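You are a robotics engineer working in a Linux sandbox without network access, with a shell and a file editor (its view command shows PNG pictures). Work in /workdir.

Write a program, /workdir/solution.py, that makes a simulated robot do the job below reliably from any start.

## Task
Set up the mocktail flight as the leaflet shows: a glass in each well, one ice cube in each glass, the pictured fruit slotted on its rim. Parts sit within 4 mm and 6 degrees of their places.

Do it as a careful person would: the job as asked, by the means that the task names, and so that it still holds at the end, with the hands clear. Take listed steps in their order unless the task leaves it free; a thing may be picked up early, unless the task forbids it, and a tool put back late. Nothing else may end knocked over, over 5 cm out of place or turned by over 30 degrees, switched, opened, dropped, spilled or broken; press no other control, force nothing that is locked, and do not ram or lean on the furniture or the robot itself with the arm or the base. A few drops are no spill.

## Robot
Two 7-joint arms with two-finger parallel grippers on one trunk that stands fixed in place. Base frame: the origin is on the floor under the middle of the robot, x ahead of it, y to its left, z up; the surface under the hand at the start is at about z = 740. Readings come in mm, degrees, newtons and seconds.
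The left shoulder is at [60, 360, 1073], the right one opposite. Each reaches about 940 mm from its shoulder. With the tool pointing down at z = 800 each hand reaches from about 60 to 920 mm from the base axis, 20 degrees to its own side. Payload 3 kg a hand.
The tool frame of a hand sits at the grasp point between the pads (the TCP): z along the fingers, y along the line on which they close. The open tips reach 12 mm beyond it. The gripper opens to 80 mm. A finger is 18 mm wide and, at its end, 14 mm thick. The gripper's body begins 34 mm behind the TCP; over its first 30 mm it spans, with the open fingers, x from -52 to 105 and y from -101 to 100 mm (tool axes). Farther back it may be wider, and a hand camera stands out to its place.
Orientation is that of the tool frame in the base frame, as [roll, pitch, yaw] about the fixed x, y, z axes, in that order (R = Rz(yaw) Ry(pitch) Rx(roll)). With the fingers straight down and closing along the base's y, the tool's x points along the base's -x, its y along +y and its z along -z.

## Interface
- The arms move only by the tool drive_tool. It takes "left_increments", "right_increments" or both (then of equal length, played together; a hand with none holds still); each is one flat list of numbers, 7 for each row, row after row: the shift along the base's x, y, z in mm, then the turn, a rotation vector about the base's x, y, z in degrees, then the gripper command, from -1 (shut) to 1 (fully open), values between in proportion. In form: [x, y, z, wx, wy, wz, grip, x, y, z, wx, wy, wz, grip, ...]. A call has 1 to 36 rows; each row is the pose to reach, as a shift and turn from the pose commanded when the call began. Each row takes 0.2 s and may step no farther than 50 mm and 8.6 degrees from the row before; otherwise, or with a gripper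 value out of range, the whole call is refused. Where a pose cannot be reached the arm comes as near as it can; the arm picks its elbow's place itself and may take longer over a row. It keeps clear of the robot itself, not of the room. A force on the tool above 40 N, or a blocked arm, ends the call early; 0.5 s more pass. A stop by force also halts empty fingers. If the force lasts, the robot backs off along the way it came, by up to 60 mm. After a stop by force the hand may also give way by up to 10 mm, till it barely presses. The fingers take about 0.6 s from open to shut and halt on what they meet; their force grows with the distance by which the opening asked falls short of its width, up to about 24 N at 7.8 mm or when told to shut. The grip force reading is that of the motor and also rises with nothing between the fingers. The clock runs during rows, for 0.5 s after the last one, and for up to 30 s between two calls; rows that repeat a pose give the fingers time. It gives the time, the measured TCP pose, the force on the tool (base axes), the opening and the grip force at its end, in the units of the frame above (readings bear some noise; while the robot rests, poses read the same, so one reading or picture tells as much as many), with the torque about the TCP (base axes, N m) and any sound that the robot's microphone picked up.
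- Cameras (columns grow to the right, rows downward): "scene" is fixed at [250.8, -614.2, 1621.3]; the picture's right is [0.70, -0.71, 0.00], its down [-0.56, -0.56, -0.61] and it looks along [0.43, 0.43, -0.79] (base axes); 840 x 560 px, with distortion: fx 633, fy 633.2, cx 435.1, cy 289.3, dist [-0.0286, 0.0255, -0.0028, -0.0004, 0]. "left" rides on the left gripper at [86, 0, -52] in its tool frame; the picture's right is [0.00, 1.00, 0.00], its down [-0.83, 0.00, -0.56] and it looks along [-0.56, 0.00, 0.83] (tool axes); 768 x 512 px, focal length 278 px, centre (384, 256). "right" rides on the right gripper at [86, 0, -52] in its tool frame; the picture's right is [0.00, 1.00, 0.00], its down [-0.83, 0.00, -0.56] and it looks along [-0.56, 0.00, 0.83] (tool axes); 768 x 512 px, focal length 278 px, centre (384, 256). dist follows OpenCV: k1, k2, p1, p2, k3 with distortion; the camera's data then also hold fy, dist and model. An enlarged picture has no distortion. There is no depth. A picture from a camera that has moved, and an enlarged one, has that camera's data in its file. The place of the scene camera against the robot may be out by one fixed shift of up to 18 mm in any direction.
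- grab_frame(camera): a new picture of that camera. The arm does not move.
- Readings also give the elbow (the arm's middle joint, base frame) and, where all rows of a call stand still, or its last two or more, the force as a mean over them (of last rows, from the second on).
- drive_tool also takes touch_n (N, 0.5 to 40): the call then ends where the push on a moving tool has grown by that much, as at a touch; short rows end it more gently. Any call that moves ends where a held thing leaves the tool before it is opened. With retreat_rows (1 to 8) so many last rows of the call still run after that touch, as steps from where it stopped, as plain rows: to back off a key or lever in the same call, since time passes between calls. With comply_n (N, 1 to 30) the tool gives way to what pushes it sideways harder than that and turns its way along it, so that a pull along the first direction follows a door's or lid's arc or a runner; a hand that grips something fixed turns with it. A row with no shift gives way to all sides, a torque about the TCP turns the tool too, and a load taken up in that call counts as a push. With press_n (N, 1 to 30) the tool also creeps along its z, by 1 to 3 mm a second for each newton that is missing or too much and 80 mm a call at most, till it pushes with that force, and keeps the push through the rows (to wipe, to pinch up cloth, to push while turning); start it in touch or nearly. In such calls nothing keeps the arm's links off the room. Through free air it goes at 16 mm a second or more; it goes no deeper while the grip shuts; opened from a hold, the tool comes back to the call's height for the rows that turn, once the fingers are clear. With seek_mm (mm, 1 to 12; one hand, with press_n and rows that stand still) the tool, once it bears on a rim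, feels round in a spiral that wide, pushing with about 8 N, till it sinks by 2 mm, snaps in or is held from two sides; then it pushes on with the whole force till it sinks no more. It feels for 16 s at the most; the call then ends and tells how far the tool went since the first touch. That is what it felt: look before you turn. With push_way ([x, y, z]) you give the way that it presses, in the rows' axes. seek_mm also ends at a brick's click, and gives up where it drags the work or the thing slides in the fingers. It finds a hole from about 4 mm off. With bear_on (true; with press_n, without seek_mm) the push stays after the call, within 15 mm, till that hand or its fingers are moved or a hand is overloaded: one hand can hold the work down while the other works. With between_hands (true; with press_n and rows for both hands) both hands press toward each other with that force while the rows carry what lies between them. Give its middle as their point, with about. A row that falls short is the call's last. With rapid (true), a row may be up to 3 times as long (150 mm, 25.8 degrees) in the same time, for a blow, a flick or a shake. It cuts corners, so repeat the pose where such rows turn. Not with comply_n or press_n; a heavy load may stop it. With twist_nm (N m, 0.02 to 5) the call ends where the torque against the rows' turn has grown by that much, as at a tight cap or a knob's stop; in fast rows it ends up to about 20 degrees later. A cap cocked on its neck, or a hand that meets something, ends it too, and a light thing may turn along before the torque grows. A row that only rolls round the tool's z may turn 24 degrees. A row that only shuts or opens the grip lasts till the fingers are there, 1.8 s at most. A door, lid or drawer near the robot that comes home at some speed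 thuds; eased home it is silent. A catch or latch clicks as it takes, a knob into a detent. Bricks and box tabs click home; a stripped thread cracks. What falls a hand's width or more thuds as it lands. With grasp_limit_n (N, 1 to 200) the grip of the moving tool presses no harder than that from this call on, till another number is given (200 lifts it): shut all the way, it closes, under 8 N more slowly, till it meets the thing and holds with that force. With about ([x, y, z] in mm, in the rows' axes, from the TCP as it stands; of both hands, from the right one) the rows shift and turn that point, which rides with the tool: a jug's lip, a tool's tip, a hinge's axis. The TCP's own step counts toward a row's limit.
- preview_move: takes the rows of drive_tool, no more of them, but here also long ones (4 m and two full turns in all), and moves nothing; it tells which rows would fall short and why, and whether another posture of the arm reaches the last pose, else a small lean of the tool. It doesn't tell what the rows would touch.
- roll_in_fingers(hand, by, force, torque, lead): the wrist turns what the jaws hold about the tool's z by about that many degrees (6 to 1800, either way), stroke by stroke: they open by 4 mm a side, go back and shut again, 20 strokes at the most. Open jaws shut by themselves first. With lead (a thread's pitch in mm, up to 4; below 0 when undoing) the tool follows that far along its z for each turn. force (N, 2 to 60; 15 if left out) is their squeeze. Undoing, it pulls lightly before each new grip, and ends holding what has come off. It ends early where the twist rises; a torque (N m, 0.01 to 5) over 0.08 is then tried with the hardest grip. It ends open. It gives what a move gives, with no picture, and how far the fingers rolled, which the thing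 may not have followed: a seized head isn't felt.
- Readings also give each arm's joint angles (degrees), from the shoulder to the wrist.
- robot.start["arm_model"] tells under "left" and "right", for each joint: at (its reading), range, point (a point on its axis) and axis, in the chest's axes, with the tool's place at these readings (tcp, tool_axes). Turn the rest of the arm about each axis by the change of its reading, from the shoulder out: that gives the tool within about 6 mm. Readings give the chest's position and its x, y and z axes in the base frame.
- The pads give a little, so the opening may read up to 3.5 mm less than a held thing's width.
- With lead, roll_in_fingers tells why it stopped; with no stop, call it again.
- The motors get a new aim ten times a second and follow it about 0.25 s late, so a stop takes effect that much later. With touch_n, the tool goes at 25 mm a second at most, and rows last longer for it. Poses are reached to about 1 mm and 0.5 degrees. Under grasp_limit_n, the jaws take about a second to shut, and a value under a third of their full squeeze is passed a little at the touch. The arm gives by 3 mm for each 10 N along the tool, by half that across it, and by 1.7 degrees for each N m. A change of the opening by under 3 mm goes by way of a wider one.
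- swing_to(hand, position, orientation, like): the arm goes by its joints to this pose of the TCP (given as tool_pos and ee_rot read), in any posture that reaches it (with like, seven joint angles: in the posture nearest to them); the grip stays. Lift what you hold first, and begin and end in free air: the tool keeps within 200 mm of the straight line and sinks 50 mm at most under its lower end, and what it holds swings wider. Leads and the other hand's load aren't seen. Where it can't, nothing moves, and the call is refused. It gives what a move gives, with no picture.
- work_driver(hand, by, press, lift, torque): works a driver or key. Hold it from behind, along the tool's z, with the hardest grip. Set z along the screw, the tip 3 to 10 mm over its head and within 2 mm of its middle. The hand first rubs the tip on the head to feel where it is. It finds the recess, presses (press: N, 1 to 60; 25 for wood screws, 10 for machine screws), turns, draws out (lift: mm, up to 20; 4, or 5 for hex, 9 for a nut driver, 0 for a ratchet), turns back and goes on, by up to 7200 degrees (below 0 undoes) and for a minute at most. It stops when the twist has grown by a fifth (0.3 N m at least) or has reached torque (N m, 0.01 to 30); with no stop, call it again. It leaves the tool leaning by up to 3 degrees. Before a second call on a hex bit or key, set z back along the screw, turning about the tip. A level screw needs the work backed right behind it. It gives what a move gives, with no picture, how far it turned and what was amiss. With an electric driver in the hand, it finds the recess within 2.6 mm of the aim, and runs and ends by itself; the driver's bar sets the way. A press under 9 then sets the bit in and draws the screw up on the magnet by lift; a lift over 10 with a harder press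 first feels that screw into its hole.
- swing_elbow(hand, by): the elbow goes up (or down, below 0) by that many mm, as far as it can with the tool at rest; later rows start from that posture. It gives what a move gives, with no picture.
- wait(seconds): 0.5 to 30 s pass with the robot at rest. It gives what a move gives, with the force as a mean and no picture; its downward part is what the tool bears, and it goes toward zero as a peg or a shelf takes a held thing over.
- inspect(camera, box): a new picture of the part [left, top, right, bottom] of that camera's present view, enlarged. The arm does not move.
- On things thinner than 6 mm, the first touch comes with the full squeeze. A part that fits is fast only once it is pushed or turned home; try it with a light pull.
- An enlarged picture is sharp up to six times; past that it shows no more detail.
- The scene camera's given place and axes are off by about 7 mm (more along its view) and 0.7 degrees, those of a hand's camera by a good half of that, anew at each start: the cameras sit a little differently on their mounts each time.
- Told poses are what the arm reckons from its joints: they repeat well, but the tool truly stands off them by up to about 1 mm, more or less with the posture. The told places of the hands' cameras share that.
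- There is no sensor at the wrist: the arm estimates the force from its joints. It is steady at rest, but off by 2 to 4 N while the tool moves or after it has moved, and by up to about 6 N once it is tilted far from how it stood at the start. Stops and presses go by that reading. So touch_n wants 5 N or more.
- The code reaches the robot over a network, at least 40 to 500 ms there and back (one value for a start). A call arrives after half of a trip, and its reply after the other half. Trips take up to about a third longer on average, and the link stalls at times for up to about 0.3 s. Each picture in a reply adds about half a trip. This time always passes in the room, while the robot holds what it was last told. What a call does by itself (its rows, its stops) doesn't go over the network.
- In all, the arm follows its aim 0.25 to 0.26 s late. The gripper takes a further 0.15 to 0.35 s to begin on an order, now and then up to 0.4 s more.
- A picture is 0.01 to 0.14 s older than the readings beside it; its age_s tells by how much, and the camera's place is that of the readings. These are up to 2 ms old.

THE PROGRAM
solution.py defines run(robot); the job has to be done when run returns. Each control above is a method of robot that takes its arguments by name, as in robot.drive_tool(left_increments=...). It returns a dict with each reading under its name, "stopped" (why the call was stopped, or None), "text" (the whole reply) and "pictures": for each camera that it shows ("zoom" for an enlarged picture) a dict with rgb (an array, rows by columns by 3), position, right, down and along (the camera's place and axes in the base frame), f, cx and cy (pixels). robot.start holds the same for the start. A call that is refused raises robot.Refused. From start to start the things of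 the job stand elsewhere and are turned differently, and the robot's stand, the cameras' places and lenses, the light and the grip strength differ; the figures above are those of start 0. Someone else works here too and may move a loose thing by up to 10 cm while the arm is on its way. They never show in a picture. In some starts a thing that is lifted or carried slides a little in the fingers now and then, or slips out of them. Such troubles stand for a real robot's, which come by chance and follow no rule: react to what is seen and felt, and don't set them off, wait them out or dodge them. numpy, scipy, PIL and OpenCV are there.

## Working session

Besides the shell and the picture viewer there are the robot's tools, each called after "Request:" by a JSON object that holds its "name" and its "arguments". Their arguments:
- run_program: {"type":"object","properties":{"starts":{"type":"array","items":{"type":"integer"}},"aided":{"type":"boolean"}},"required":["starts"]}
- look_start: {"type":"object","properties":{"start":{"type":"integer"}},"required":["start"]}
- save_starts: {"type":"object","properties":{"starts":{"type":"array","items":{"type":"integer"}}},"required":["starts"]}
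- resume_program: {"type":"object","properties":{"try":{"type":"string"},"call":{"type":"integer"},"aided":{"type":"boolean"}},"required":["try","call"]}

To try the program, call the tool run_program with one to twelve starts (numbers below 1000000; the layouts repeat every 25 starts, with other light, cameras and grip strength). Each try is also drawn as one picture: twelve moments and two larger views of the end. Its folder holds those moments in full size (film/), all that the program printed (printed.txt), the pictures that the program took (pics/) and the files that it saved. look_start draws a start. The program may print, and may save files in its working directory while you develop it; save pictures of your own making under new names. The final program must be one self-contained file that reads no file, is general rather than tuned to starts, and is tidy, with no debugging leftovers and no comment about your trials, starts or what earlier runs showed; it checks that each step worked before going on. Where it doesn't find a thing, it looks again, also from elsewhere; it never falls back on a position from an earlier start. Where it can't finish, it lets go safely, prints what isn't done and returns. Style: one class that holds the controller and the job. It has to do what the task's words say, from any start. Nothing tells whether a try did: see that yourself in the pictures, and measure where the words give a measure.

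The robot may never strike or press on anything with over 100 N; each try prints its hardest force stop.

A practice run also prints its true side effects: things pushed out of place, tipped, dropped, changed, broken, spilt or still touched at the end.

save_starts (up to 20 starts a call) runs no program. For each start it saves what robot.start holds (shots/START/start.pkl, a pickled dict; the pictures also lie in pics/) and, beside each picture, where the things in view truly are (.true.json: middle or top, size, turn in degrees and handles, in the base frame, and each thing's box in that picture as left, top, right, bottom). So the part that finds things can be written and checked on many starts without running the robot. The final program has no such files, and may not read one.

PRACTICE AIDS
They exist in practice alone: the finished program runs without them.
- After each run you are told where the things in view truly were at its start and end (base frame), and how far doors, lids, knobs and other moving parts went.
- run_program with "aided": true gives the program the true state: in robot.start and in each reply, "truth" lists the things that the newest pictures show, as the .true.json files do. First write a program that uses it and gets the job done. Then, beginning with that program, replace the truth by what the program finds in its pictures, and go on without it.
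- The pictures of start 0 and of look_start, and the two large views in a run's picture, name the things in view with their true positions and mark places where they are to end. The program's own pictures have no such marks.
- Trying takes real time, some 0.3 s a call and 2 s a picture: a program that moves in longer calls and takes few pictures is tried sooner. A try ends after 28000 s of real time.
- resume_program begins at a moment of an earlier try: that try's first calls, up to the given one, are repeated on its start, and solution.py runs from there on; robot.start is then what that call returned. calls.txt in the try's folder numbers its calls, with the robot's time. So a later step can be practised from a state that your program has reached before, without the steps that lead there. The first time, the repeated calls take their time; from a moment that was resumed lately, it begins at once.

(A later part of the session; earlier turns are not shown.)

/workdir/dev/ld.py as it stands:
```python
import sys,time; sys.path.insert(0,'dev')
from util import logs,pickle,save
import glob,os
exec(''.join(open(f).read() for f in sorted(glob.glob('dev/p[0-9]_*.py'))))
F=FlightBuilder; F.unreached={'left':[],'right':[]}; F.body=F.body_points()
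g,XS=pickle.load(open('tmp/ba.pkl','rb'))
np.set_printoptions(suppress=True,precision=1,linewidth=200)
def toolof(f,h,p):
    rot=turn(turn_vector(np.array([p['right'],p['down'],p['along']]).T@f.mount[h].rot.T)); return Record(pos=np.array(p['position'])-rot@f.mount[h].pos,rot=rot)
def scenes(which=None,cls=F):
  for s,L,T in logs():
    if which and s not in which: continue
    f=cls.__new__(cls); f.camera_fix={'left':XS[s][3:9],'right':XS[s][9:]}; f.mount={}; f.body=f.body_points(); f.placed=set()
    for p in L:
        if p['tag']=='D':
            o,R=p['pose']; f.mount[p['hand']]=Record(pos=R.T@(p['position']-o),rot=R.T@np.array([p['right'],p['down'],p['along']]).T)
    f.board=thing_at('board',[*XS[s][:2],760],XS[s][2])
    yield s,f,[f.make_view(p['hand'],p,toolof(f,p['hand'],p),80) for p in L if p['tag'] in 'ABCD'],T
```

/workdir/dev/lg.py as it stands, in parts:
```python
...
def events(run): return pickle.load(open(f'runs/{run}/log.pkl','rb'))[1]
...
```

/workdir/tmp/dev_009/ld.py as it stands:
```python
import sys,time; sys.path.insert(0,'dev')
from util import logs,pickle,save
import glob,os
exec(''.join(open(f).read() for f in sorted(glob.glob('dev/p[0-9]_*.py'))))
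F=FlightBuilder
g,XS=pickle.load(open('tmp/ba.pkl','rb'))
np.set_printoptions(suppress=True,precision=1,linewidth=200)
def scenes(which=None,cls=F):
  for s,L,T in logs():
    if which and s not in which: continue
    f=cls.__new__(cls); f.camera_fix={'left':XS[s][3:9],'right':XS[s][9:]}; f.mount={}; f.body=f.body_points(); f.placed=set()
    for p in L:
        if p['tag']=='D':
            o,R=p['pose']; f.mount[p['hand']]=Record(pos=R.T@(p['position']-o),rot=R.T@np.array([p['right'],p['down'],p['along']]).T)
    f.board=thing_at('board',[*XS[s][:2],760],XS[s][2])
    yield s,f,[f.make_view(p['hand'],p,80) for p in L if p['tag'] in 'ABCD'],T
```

Request:
{"name": "run_program", "arguments": {"starts": [5,16,8], "aided": true}}

```text
start 5: the program ran to its end; ended at 2226 s after 1005 calls; force stops 0; side effects: none; picture: runs/031_start5/film.png
truly, at the start (base frame, mm): flight board middle [800.0, -12.0, 750.0], turned -90.0 degrees; tasting glass middle [756.0, 378.0, 777.0], turned -64.0 degrees; small ice cube middle [569.0, -508.0, 750.0], turned -53.0 degrees; lime wheel middle [692.0, -123.0, 785.0], turned -91.0 degrees; tasting glass middle [647.0, 391.0, 777.0], turned -66.0 degrees; small ice cube middle [599.0, -579.0, 750.0], turned -62.0 degrees; watermelon wedge middle [620.0, -122.0, 782.0], turned -91.0 degrees; tasting glass middle [641.0, 476.0, 777.0], turned -174.0 degrees; small ice cube middle [793.0, -429.0, 750.0], turned -137.0 degrees; lemon wheel middle [689.0, -293.0, 785.0], turned -91.0 degrees; tasting glass middle [591.0, 217.0, 777.0], turned -37.0 degrees; small ice cube middle [547.0, -352.0, 750.0], turned 132.0 degrees; kiwi slice middle [618.0, -207.0, 785.0], turned -91.0 degrees; tasting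 glass middle [663.0, -40.0, 777.0], turned 175.0 degrees; small ice cube middle [934.0, -394.0, 750.0], turned 156.0 degrees; orange wheel middle [617.0, -292.0, 785.0], turned -91.0 degrees
truly, at the end (base frame, mm): flight board middle [800.0, -12.0, 750.0], turned -90.0 degrees; small ice cube middle [569.0, -508.0, 750.0], turned -53.0 degrees; lime wheel middle [606.0, 44.0, 744.0], turned -103.0 degrees; tasting glass middle [818.0, 82.0, 789.0], turned -90.0 degrees; small ice cube middle [599.0, -579.0, 750.0], turned -62.0 degrees; tasting glass middle [819.0, 170.0, 789.0], turned 118.0 degrees; small ice cube middle [800.0, -438.0, 750.0], turned -163.0 degrees; tasting glass middle [817.0, -93.0, 789.0], turned -63.0 degrees; small ice cube middle [547.0, -352.0, 750.0], turned 132.0 degrees; kiwi slice middle [818.0, -117.0, 824.0], turned -90.0 degrees; tasting glass middle [819.0, -270.0, 789.0], turned 157.0 degrees; small ice cube middle [934.0, -394.0, 750.0], turned 156.0 degrees; orange wheel middle [821.0, -206.0, 824.0], turned -90.0 degrees; tasting glass middle [819.0, -182.0, 789.0], turned 74.0 degrees; small ice cube middle [804.0, -379.0, 750.0], turned 95.0 degrees; pineapple wedge middle [781.0, -383.0, 757.0], turned -61.0 degrees
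glass 4: the glass is not where it was
glass 2: dropped
watermelon 2: dropped
watermelon 2: it did not stay in its place
lemon 3: dropped
lime 1: dropped
lime 1: it cannot be stood up
lime 1: no hand has room and reach for the stray lime
lime 1: it cannot be stood up
orange 5: dropped
kiwi 4: dropped
pineapple 6: dropped
pineapple 6: the right hand did not get there (out of reach)
pineapple 6: the right hand did not get there (out of reach)
pineapple 6: the right hand did not get there (out of reach)
missing [('lime', 0), ('pineapple', 5)]

start 16: the program ran to its end; ended at 2521 s after 1065 calls; force stops 0; side effects: none; picture: runs/031_start16/film.png
truly, at the start (base frame, mm): flight board middle [842.0, 47.0, 750.0], turned -82.0 degrees; tasting glass middle [571.0, 502.0, 777.0], turned 122.0 degrees; small ice cube middle [542.0, -271.0, 750.0], turned 162.0 degrees; lime wheel middle [671.0, -105.0, 785.0], turned -90.0 degrees; tasting glass middle [677.0, 108.0, 777.0], turned -133.0 degrees; small ice cube middle [781.0, -365.0, 750.0], turned 123.0 degrees; watermelon wedge middle [599.0, -105.0, 782.0], turned -90.0 degrees; tasting glass middle [590.0, 267.0, 777.0], turned -27.0 degrees; small ice cube middle [891.0, -394.0, 750.0], turned 177.0 degrees; lemon wheel middle [671.0, -275.0, 785.0], turned -90.0 degrees; tasting glass middle [577.0, 102.0, 777.0], turned -8.0 degrees; small ice cube middle [683.0, -445.0, 754.0], turned -70.0 degrees; kiwi slice middle [599.0, -190.0, 785.0], turned -90.0 degrees; tasting glass middle [804.0, 458.0, 777.0], turned 125.0 degrees; small ice cube middle [559.0, -539.0, 750.0], turned -105.0 degrees; orange wheel middle [599.0, -275.0, 785.0], turned -90.0 degrees
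truly, at the end (base frame, mm): flight board middle [842.0, 47.0, 750.0], turned -82.0 degrees; tasting glass middle [872.0, -31.0, 789.0], turned 60.0 degrees; small ice cube middle [542.0, -271.0, 750.0], turned 162.0 degrees; lime wheel middle [839.0, 207.0, 824.0], turned 98.0 degrees; tasting glass middle [897.0, -205.0, 789.0], turned -151.0 degrees; small ice cube middle [781.0, -365.0, 750.0], turned 123.0 degrees; watermelon wedge middle [822.0, 94.0, 765.0], turned -51.0 degrees; tasting glass middle [834.0, 230.0, 789.0], turned -158.0 degrees; small ice cube middle [891.0, -394.0, 750.0], turned 177.0 degrees; lemon wheel middle [863.0, 34.0, 824.0], turned -82.0 degrees; tasting glass middle [884.0, -119.0, 789.0], turned -8.0 degrees; small ice cube middle [683.0, -445.0, 754.0], turned -70.0 degrees; kiwi slice middle [687.0, -150.0, 756.0], turned 119.0 degrees; tasting glass middle [847.0, 144.0, 789.0], turned 74.0 degrees; small ice cube middle [559.0, -539.0, 750.0], turned -105.0 degrees; orange wheel middle [889.0, -143.0, 824.0], turned -79.0 degrees
glass 4: dropped
glass 4: the glass slipped out of the fingers
glass 2: dropped
glass 1: the glass slipped out of the fingers
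watermelon 2: dropped
watermelon 2: no hand has room and reach for the stray watermelon
watermelon 2: it did not stay in its place
watermelon 2: no hand has room and reach for the stray watermelon
lime 1: dropped
lemon 3: dropped
lemon 3: the fingers missed the lemon
orange 5: dropped
kiwi 4: dropped
kiwi 4: it did not stay in its place
kiwi 4: no hand has room and reach for the stray kiwi
kiwi 4: the fingers missed the kiwi
pineapple 6: dropped
pineapple 6: the right hand did not get there (out of reach)
pineapple 6: the right hand did not get there (out of reach)
pineapple 6: the right hand did not get there (out of reach)
missing [('watermelon', 1), ('kiwi', 3), ('pineapple', 5)]

start 8: the program ran to its end; ended at 1180 s after 573 calls; force stops 0; side effects: none; picture: runs/031_start8/film.png
truly, at the start (base frame, mm): flight board middle [841.0, -23.0, 750.0], turned 101.0 degrees; tasting glass middle [663.0, 32.0, 777.0], turned -113.0 degrees; small ice cube middle [540.0, -462.0, 750.0], turned 20.0 degrees; lime wheel middle [660.0, -188.0, 785.0], turned -94.0 degrees; tasting glass middle [560.0, 181.0, 777.0], turned 177.0 degrees; small ice cube middle [796.0, -414.0, 750.0], turned -143.0 degrees; watermelon wedge middle [589.0, -183.0, 782.0], turned -94.0 degrees; tasting glass middle [665.0, 273.0, 777.0], turned 10.0 degrees; small ice cube middle [679.0, -544.0, 754.0], turned 53.0 degrees; lemon wheel middle [649.0, -357.0, 785.0], turned -94.0 degrees; tasting glass middle [601.0, -67.0, 777.0], turned 96.0 degrees; small ice cube middle [778.0, -502.0, 750.0], turned -42.0 degrees; kiwi slice middle [583.0, -268.0, 785.0], turned -94.0 degrees; tasting glass middle [663.0, 136.0, 777.0], turned 155.0 degrees; small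 ice cube middle [523.0, -308.0, 750.0], turned 92.0 degrees; orange wheel middle [578.0, -353.0, 785.0], turned -94.0 degrees
truly, at the end (base frame, mm): flight board middle [841.0, -23.0, 750.0], turned 101.0 degrees; tasting glass middle [856.0, -205.0, 789.0], turned -137.0 degrees; small ice cube middle [540.0, -462.0, 750.0], turned 20.0 degrees; lime wheel middle [660.0, -188.0, 785.0], turned -94.0 degrees; tasting glass middle [823.0, -33.0, 789.0], turned 154.0 degrees; small ice cube middle [796.0, -414.0, 750.0], turned -143.0 degrees; watermelon wedge middle [718.0, -103.0, 744.0], turned -84.0 degrees; tasting glass middle [788.0, 140.0, 789.0], turned -1.0 degrees; small ice cube middle [679.0, -544.0, 754.0], turned 53.0 degrees; lemon wheel middle [662.0, -65.0, 744.0], turned -115.0 degrees; tasting glass middle [841.0, -119.0, 789.0], turned 84.0 degrees; small ice cube middle [778.0, -502.0, 750.0], turned -42.0 degrees; kiwi slice middle [583.0, -268.0, 785.0], turned -94.0 degrees; tasting glass middle [806.0, 54.0, 789.0], turned 152.0 degrees; small ice cube middle [523.0, -308.0, 750.0], turned 92.0 degrees; orange wheel middle [578.0, -353.0, 785.0], turned -94.0 degrees
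glass 1: the glass is not where it was
glass 3: dropped
glass 5: dropped
watermelon 2: dropped
watermelon 2: it did not stay in its place
watermelon 2: the watermelon is not where it was
watermelon 2: the watermelon is not where it was
lemon 3: dropped
lemon 3: the right hand did not get there (out of reach)
lemon 3: the right hand did not get there (out of reach)
lemon 3: the right hand did not get there (out of reach)
lime 1: the right hand did not get there (out of reach)
lime 1: the right hand did not get there (out of reach)
lime 1: the right hand did not get there (out of reach)
lime 1: the right hand did not get there (out of reach)
orange 5: the right hand did not get there (out of reach)
orange 5: the right hand did not get there (out of reach)
orange 5: the right hand did not get there (out of reach)
orange 5: the right hand did not get there (out of reach)
kiwi 4: the right hand did not get there (out of reach)
kiwi 4: the right hand did not get there (out of reach)
kiwi 4: the right hand did not get there (out of reach)
kiwi 4: the right hand did not get there (out of reach)
pineapple 6: the right hand did not get there (out of reach)
pineapple 6: the right hand did not get there (out of reach)
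pineapple 6: the right hand did not get there (out of reach)
pineapple 6: the right hand did not get there (out of reach)
missing [('lime', 0), ('watermelon', 1), ('lemon', 2), ('kiwi', 3), ('orange', 4), ('pineapple', 5)]
```

```bash
cd /workdir; grep -hE "STRAY|DROP|^\*\*|^  !" runs/031_start5/dbg.txt | grep -v dropped | cut -c1-170
```

```text
** glass 4: the glass is not where it was
157 DROP glass at [780. 294. 861.] 32
184 STRAY note_strays glass 10 q0.77 [818.9 397.  769.1] lean93 foot-114 nz0.99 ERR[-1.1 -0.   3.1] tilt90 yaw156.0
214 STRAY examine glass 4 q0.77 [820.3 397.4 765.3] lean89 foot-114 nz1.00 ERR[ 0.3  0.4 -0.7] tilt90 yaw156.0
214 STRAY move left h66 t-24 r16 z770 w51 c3.0 -> [616.  45. 819.] h0 t48 lean17 cost5.3
256 DROP watermelon at [674. -32. 854.] 0
283 STRAY note_strays watermelon 10 q0.85 [674.2 -32.1 765.7] lean1 foot-92 nz-0.00 ERR[-0.8 -0.1  1.7] tilt0 yaw-91.0
** watermelon 2: it did not stay in its place
312 STRAY note_strays watermelon 10 q0.85 [674.3 -32.  766. ] lean1 foot-113 nz-0.01 ERR[-0.7  0.   2. ] tilt0 yaw-91.0
323 STRAY examine watermelon 4 q0.92 [674.7 -31.9 767. ] lean0 foot-137 nz-0.00 ERR[-0.3  0.1  3. ] tilt0 yaw-91.0
352 DROP lemon at [ 724. -168.  846.] 14
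378 STRAY note_strays lemon 10 q0.76 [ 768.5 -177.5  760.1] lean66 foot-153 nz0.90 ERR[ 0.5 -0.5 -4.9] tilt90 yaw-83.0
389 STRAY examine lemon 4 q0.94 [ 767.8 -176.7  764.9] lean89 foot-173 nz1.00 ERR[-0.2  0.3 -0.1] tilt90 yaw-83.0
389 STRAY move right h7 t24 r0 z776 w50 c5.5 -> [608.  45. 744.] h0 t24 lean89 cost9.8
413 STRAY examine lemon 4 q0.98 [604.9  45.1 744.4] lean90 foot-180 nz1.00 ERR[-1.1  0.1  0.4] tilt90 yaw-90.0
413 STRAY move left h0 t-24 r0 z756 w50 c2.7 -> [ 636. -122.  789.] h-1 t48 lean18 cost4.2
437 STRAY examine lemon 4 q0.95 [ 636.6 -122.2  784.8] lean0 foot159 nz-0.01 ERR[-0.4 -0.2 -0.2] tilt0 yaw-91.0
465 DROP lime at [696. -69. 843.] 14
492 STRAY note_strays lime 10 q0.94 [557.6 130.7 742.6] lean90 foot-143 nz1.00 ERR[-1.4 -0.3 -1.4] tilt90 yaw-53.0
502 STRAY examine lime 4 q0.83 [556.4 129.4 743. ] lean60 foot-153 nz0.87 ERR[-2.6 -1.6 -1. ] tilt90 yaw-53.0
502 STRAY move right h25 t0 r0 z753 w46 c2.3 -> [ 691. -123.  789.] h-2 t42 lean18 cost3.9
526 STRAY examine lime 4 q0.73 [ 690.4 -134.   776. ] lean91 foot-172 nz0.35 ERR[-0.6 -1.   1. ] tilt79 yaw-58.0
526 STRAY move left h99 t-18 r0 z778 w46 c4.1 -> [607.  42. 763.] h31 t-18 lean91 cost8.2
550 STRAY examine lime 4 q0.83 [615.3  51.9 743.7] lean62 foot106 nz0.87 ERR[-1.7  1.9 -0.3] tilt90 yaw-146.0
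550 STRAY move right h-59 t0 r0 z753 w46 c2.5 -> [606.  43. 756.] h-47 t0 lean62 cost6.8
575 STRAY examine lime 4 q0.83 [605.7  43.2 744.1] lean63 foot145 nz0.89 ERR[-1.3  0.2  0.1] tilt90 yaw-135.0
575 STRAY move left h-29 t-24 r0 z756 w46 c2.3 -> [ 691. -123.  788.] h-1 t36 lean6 cost4.2
** lime 1: it cannot be stood up
615 STRAY note_strays lime 10 q0.71 [ 698.8 -121.1  792.8] lean67 foot-172 nz0.92 ERR[-1.2  0.9  0.8] tilt90 yaw-103.0
626 STRAY examine lime 4 q0.89 [ 699.5 -122.5  791.4] lean94 foot167 nz1.00 ERR[-0.5 -0.5 -0.6] tilt90 yaw-103.0
626 STRAY move right h-85 t0 r0 z801 w46 c3.1 -> [608.  46. 745.] h-42 t-0 lean94 cost7.7
650 STRAY examine lime 4 q0.83 [603.4  44.2 741.5] lean65 foot-151 nz0.90 ERR[-1.6 -0.8 -2.5] tilt90 yaw-60.0
** lime 1: no hand has room and reach for the stray lime
675 STRAY note_strays lime 10 q0.91 [603.9  44.9 742.7] lean88 foot-152 nz1.00 ERR[-1.1 -0.1 -1.3] tilt90 yaw-60.0
685 STRAY examine lime 4 q0.83 [603.6  45.3 745. ] lean60 foot-139 nz0.86 ERR[-1.4  0.3  1. ] tilt90 yaw-60.0
685 STRAY move right h23 t0 r0 z753 w46 c1.6 -> [608.  45. 757.] h-15 t0 lean60 cost5.9
710 STRAY examine lime 4 q0.81 [604.7  45.2 743.3] lean66 foot-174 nz0.91 ERR[-2.3  0.2 -0.7] tilt90 yaw-99.0
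710 STRAY move left h-2 t0 r0 z753 w46 c2.1 -> [ 690. -123.  791.] h-6 t24 lean42 cost7.7
734 STRAY examine lime 4 q0.76 [ 686.5 -122.7  788.4] lean71 foot170 nz0.88 ERR[-0.5  1.3 -3.6] tilt90 yaw-107.0
734 STRAY move right h-61 t24 r0 z793 w46 c0.8 -> [607.  47. 755.] h-17 t24 lean71 cost5.3
758 STRAY examine lime 4 q0.80 [603.7  44.3 743. ] lean70 foot-137 nz0.91 ERR[-2.3 -0.7 -1. ] tilt90 yaw-63.0
758 STRAY move left h3 t0 r0 z753 w46 c2.6 -> [608.  45. 754.] h-37 t0 lean70 cost6.8
** lime 1: it cannot be stood up
798 STRAY note_strays lime 10 q0.89 [604.9  44.6 742.9] lean91 foot167 nz1.00 ERR[-1.1  0.6 -1.1] tilt90 yaw-103.0
808 DROP orange at [ 685. -263.  866.] 0
834 STRAY note_strays lime 10 q0.92 [605.1  44.7 743.1] lean89 foot167 nz1.00 ERR[-0.9  0.7 -0.9] tilt90 yaw-103.0
834 STRAY note_strays orange 10 q0.76 [ 684.5 -263.6  780. ] lean10 foot-90 nz0.00 ERR[-0.5 -0.6 -0. ] tilt0 yaw-91.0
845 STRAY examine orange 4 q0.88 [ 684.6 -263.2  779.1] lean0 foot-88 nz0.00 ERR[-0.4 -0.2 -0.9] tilt0 yaw-91.0
845 STRAY move right h-91 t12 r0 z800 w8 c1.3 -> [ 689. -290.  788.] h-91 t12 lean0 cost1.6
868 STRAY examine orange 4 q0.94 [ 689.1 -292.9  784.8] lean1 foot-100 nz-0.00 ERR[ 0.1  0.1 -0.2] tilt0 yaw-91.0
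895 DROP kiwi at [ 702. -126.  848.] 14
921 STRAY note_strays lime 10 q0.91 [605.1  44.5 742.8] lean89 foot167 nz1.00 ERR[-0.9  0.5 -1.2] tilt90 yaw-103.0
932 STRAY examine kiwi 4 q0.93 [ 700.9 -124.   785.1] lean1 foot106 nz-0.01 ERR[-0.1  0.   0.1] tilt0 yaw-90.0
959 DROP pineapple at [ 712. -223.  860.] 0
985 STRAY note_strays lime 10 q0.92 [605.2  44.3 743.2] lean89 foot167 nz1.00 ERR[-0.8  0.3 -0.8] tilt90 yaw-103.0
985 STRAY note_strays pineapple 10 q0.87 [ 779.5 -381.2  758.3] lean68 foot-61 nz0.00
996 STRAY examine pineapple 4 q0.91 [ 779.3 -381.2  757.9] lean68 foot-61 nz0.00
996 STRAY move right h-61 t18 r0 z781 w8 c1.1 -> [603. 208. 760.] h39 t18 lean71 cost8.0
** pineapple 6: the right hand did not get there (out of reach)
** pineapple 6: the right hand did not get there (out of reach)
** pineapple 6: the right hand did not get there (out of reach)
** missing [('lime', 0), ('pineapple', 5)]
```

```bash
cd /workdir && for s in 16 8; do echo == $s; grep -hE "STRAY (exam|move)|DROP|^\*\*|^  !" runs/031_start$s/dbg.txt | grep -v dropped | uniq | head -$([ $s = 8 ] && echo 18 || echo 60) | cut -c1-150| sed 's/STRAY //; s/  */ /g'; done; grep -h "inspect_place \(wat\|kiwi\|lem\|lime\|ora\|pine\)" runs/031_*/dbg.txt | awk '{print $3,$4}' | tr '\n' ' '
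cat > tmp/q.py <<'E'
exec(open('dev/lg.py').read())
import re
for run in ('031_start5','031_start16','031_start8'):
    L=open(f'runs/{run}/dbg.txt').read().split('\n'); i=next(i for i,l in enumerate(L) if 'out of reach' in l)
    n=int([l for l in L[:i] if re.match(r'\s*\d+ ',l)][-1].split()[0]); print(run,n)
    for e in [e for e in events(run) if e[0]>n and e[1]=='right'][:13]: print(e[0],np.round(e[3]['right_tool_pos']),np.round(e[3]['right_ee_rot']),np.round(e[3]['right_joint angles']))
E
python3 tmp/q.py | sed 's/\. */ /g'
```

```text
== 16
82 DROP glass at [661. 155. 861.] 32
 !122 left [668.2, 298.6, 847.7] w21.7 stopped in row 5 (left hand): the held thing left the tool; the commanded pose is now the measured one []
** glass 4: the glass slipped out of the fingers
229 DROP glass at [887. 194. 911.] 32
 !230 left [887.3, 194.2, 910.9] w69.9 None ['heard: thud']
285 examine glass 4 q0.73 [613.5 252.6 766. ] lean90 foot-62 nz1.00 ERR[-0.5 0.6 0. ] tilt90 yaw28.0
285 move left h118 t-30 r0 z771 w51 c0.9 -> [658. 60. 818.] h0 t48 lean12 cost1.9
 !309 left [720.5, 135.2, 844.8] w27.4 stopped in row 9 (left hand): the held thing left the tool; the commanded pose is now the measured one []
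** glass 1: the glass slipped out of the fingers
346 examine glass 4 q0.73 [707.2 141.2 766.4] lean87 foot-133 nz1.00 ERR[-0.8 0.2 0.4] tilt90 yaw139.0
346 move left h47 t-18 r16 z772 w51 c2.3 -> [664. 60. 819.] h0 t48 lean21 cost5.6
389 DROP watermelon at [809. 82. 880.] 14
426 examine watermelon 4 q0.80 [823.6 93.4 762.2] lean86 foot-139 nz0.99 ERR[ 1.6 -0.6 -2.8] tilt90 yaw-51.0
** watermelon 2: no hand has room and reach for the stray watermelon
** watermelon 2: it did not stay in its place
491 examine watermelon 4 q0.91 [824. 95.3 764.9] lean91 foot-141 nz1.00 ERR[ 2. 1.3 -0.1] tilt90 yaw-51.0
** watermelon 2: no hand has room and reach for the stray watermelon
526 DROP lime at [718. 131. 843.] 14
563 examine lime 4 q0.94 [665.1 130.4 743.3] lean91 foot47 nz1.00 ERR[-0.9 0.4 -0.7] tilt90 yaw-43.0
563 move right h-133 t-6 r0 z754 w46 c4.0 -> [ 669. -105. 791.] h4 t42 lean43 cost9.2
587 examine lime 4 q0.93 [ 665.7 -105.6 785.7] lean13 foot-89 nz-0.00 ERR[-0.3 0.4 0.7] tilt0 yaw90.0
616 DROP lemon at [ 655. -239. 861.] 14
653 examine lemon 4 q0.98 [ 715.1 -241.1 750.9] lean106 foot180 nz0.96 ERR[-0.9 -0.1 0.9] tilt105 yaw-90.0
653 move right h2 t-6 r0 z754 w50 c0.2 -> [653. 59. 750.] h-28 t-6 lean106 cost4.7
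677 examine lemon 4 q0.98 [651.3 58.7 743.9] lean91 foot150 nz1.00 ERR[-0.7 -0.3 -0.1] tilt90 yaw-120.0
677 move left h-30 t-24 r0 z756 w50 c2.9 -> [ 614. -105. 789.] h0 t48 lean19 cost4.5
** lemon 3: the fingers missed the lemon
719 examine lemon 4 q0.98 [610.2 32.9 743.7] lean91 foot151 nz1.00 ERR[-1.8 -0.1 -0.3] tilt90 yaw-120.0
719 move left h-29 t-18 r0 z755 w50 c2.3 -> [ 614. -105. 790.] h0 t48 lean25 cost4.7
743 examine lemon 4 q0.96 [ 614.6 -104.7 785.3] lean0 foot-177 nz-0.01 ERR[-0.4 0.3 0.3] tilt0 yaw-90.0
772 DROP orange at [ 788. -222. 843.] 14
809 examine orange 4 q0.95 [ 767.5 -218.9 744.8] lean90 foot8 nz1.00 ERR[-0.5 0.1 0.8] tilt90 yaw-82.0
809 move right h8 t24 r0 z756 w56 c2.6 -> [ 616. -105. 790.] h-0 t-30 lean36 cost5.3
832 examine orange 4 q0.89 [ 612.5 -104.9 785.3] lean0 foot84 nz0.00 ERR[-0.5 0.1 0.3] tilt0 yaw-90.0
859 DROP kiwi at [ 669. -115. 848.] 14
** kiwi 4: it did not stay in its place
925 examine kiwi 4 q0.75 [ 687.5 -149.3 759.5] lean60 foot28 nz0.86 ERR[0.5 0.7 3.5] tilt90 yaw119.0
** kiwi 4: no hand has room and reach for the stray kiwi
960 examine kiwi 4 q0.85 [ 686.7 -149.4 756.9] lean89 foot30 nz0.99 ERR[-0.3 0.6 0.9] tilt90 yaw119.0
960 move right h-78 t24 r0 z765 w44 c5.2 -> [653. 59. 746.] h42 t24 lean89 cost8.9
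** kiwi 4: the fingers missed the kiwi
1001 DROP pineapple at [ 843. -284. 860.] 0
1038 examine pineapple 4 q0.95 [ 814.7 -292.3 744.6] lean90 foot7 nz1.00
1038 move right h7 t36 r0 z756 w51 c2.3 -> [ 598. -105. 790.] h2 t-30 lean24 cost3.8
** pineapple 6: the right hand did not get there (out of reach)
** missing [('watermelon', 1), ('kiwi', 3), ('pineapple', 5)]
== 8
** glass 1: the glass is not where it was
112 DROP glass at [682. 82. 860.] 32
198 DROP glass at [686. 251. 860.] 32
276 DROP watermelon at [ 738. -100. 853.] 14
** watermelon 2: it did not stay in its place
** watermelon 2: the watermelon is not where it was
401 DROP lemon at [ 740. -251. 844.] 14
438 examine lemon 4 q0.96 [ 796.1 -245.1 743.8] lean89 foot-177 nz1.00 ERR[-0.9 -0.1 -0.2] tilt90 yaw-87.0
438 move right h-141 t-12 r0 z755 w50 c6.8 -> [636. 3. 745.] h-84 t-12 lean89 cost11.9
462 examine lemon 4 q0.98 [634.2 0.3 744. ] lean90 foot-120 nz1.00 ERR[-0.8 0.3 -0. ] tilt90 yaw-30.0
462 move left h60 t-24 r0 z756 w50 c3.4 -> [ 606. -184. 789.] h-4 t48 lean18 cost5.1
487 examine lemon 4 q0.94 [ 605.2 -184. 784.5] lean1 foot87 nz-0.00 ERR[-0.8 0. -0.5] tilt0 yaw-94.0
** lemon 3: the right hand did not get there (out of reach)
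** lime 1: the right hand did not get there (out of reach)
** orange 5: the right hand did not get there (out of reach)
** kiwi 4: the right hand did not get there (out of reach)
** pineapple 6: the right hand did not get there (out of reach)
** missing [('lime', 0), ('watermelon', 1), ('lemon', 2), ('kiwi', 3), ('orange', 4), ('pineapple', 5)]
watermelon q0.72 watermelon q0.77 watermelon q0.66 watermelon q0.67 lime q0.55 lime q1.00 lemon q0.59 lemon q0.57 lemon q1.00 orange q0.64 orange q1.00 kiwi q0.77 kiwi q0.70 kiwi q0.67 kiwi q0.72 pineapple q0.66 watermelon q0.73 watermelon q0.60 watermelon q0.62 watermelon q1.00 lemon q0.70 lemon q1.00 lime q0.69 lime q0.70 lime q0.66 orange q0.60 orange q1.00 kiwi q0.52 kiwi q1.00 pineapple q0.48 watermelon q0.78 watermelon q0.72 watermelon q0.82 watermelon q0.80 watermelon q0.80 lemon q0.62 031_start5 996
997 [ 761 -447 887 ] [-180 -33 -24 ] [  11 53 -28 67 -163 -33 12 ]
999 [ 761 -447 890 ] [-180 -33 -24 ] [  11 53 -28 67 -163 -33 12 ]
1001 [ 762 -447 892 ] [-180 -33 -24 ] [  11 53 -28 66 -163 -34 12 ]
1003 [ 762 -447 895 ] [-180 -33 -24 ] [  11 53 -28 67 -162 -33 12 ]
1005 [ 761 -434 913 ] [-180 -34 -21 ] [  13 50 -28 70 -163 -32 10 ]
031_start16 1038
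1039 [ 799 -295 801 ] [180 -36 7 ] [  13 63 -23 62 -132 -26 -36 ]
1040 [ 799 -294 792 ] [180 -36 7 ] [  13 64 -22 62 -132 -25 -37 ]
1041 [ 799 -294 790 ] [180 -36 7 ] [  13 64 -22 62 -132 -25 -37 ]
1042 [ 799 -294 788 ] [180 -36 7 ] [  13 65 -22 62 -132 -25 -37 ]
1043 [ 799 -294 756 ] [180 -36 7 ] [  11 68 -21 60 -131 -23 -38 ]
1044 [ 799 -295 756 ] [180 -36 7 ] [  11 68 -20 61 -131 -22 -39 ]
1045 [ 799 -294 846 ] [180 -36 7 ] [  16 59 -27 64 -132 -29 -35 ]
1046 [ 792 -283 846 ] [180 -33 6 ] [  14 61 -20 57 -150 -33 -19 ]
1047 [ 792 -283 846 ] [180 -33 7 ] [  14 61 -20 57 -150 -33 -19 ]
1049 [ 792 -283 861 ] [-180 -33 7 ] [  10 59 -10 56 -164 -33 -10 ]
1050 [ 792 -283 862 ] [180 -33 7 ] [  10 59 -10 56 -164 -33 -10 ]
1051 [ 799 -294 796 ] [180 -36 7 ] [  10 63 -17 62 -142 -24 -30 ]
1052 [ 798 -294 768 ] [180 -36 7 ] [  10 66 -15 60 -141 -22 -32 ]
031_start8 489
490 [ 605 -184 881 ] [-180 -29 -4 ] [  62 40 -56 111 -126 -24 -21 ]
491 [ 605 -184 829 ] [180 -29 -4 ] [  54 40 -45 112 -122 -17 -26 ]
492 [ 605 -184 792 ] [180 -29 -4 ] [  46 41 -35 112 -121 -11 -29 ]
493 [ 605 -185 792 ] [180 -29 -4 ] [  46 41 -35 112 -121 -11 -29 ]
494 [ 605 -184 828 ] [180 -29 -4 ] [  54 40 -46 112 -121 -17 -27 ]
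495 [695 -77 829 ] [-180 -29 4 ] [  42 59 -27 65 -163 -33 18 ]
496 [695 -77 829 ] [-180 -29 4 ] [  42 60 -27 65 -163 -33 18 ]
498 [695 -77 833 ] [-180 -29 4 ] [  42 59 -27 65 -163 -33 17 ]
499 [695 -77 833 ] [-180 -29 4 ] [  42 59 -27 65 -163 -33 17 ]
500 [695 -76 778 ] [-180 -29 4 ] [  45 66 -35 65 -147 -31 8 ]
501 [695 -76 778 ] [-180 -29 4 ] [  45 66 -35 65 -147 -31 8 ]
502 [695 -78 779 ] [-180 -29 4 ] [  45 66 -35 65 -147 -30 8 ]
503 [695 -78 837 ] [-180 -29 4 ] [  42 58 -26 66 -164 -33 18 ]
```

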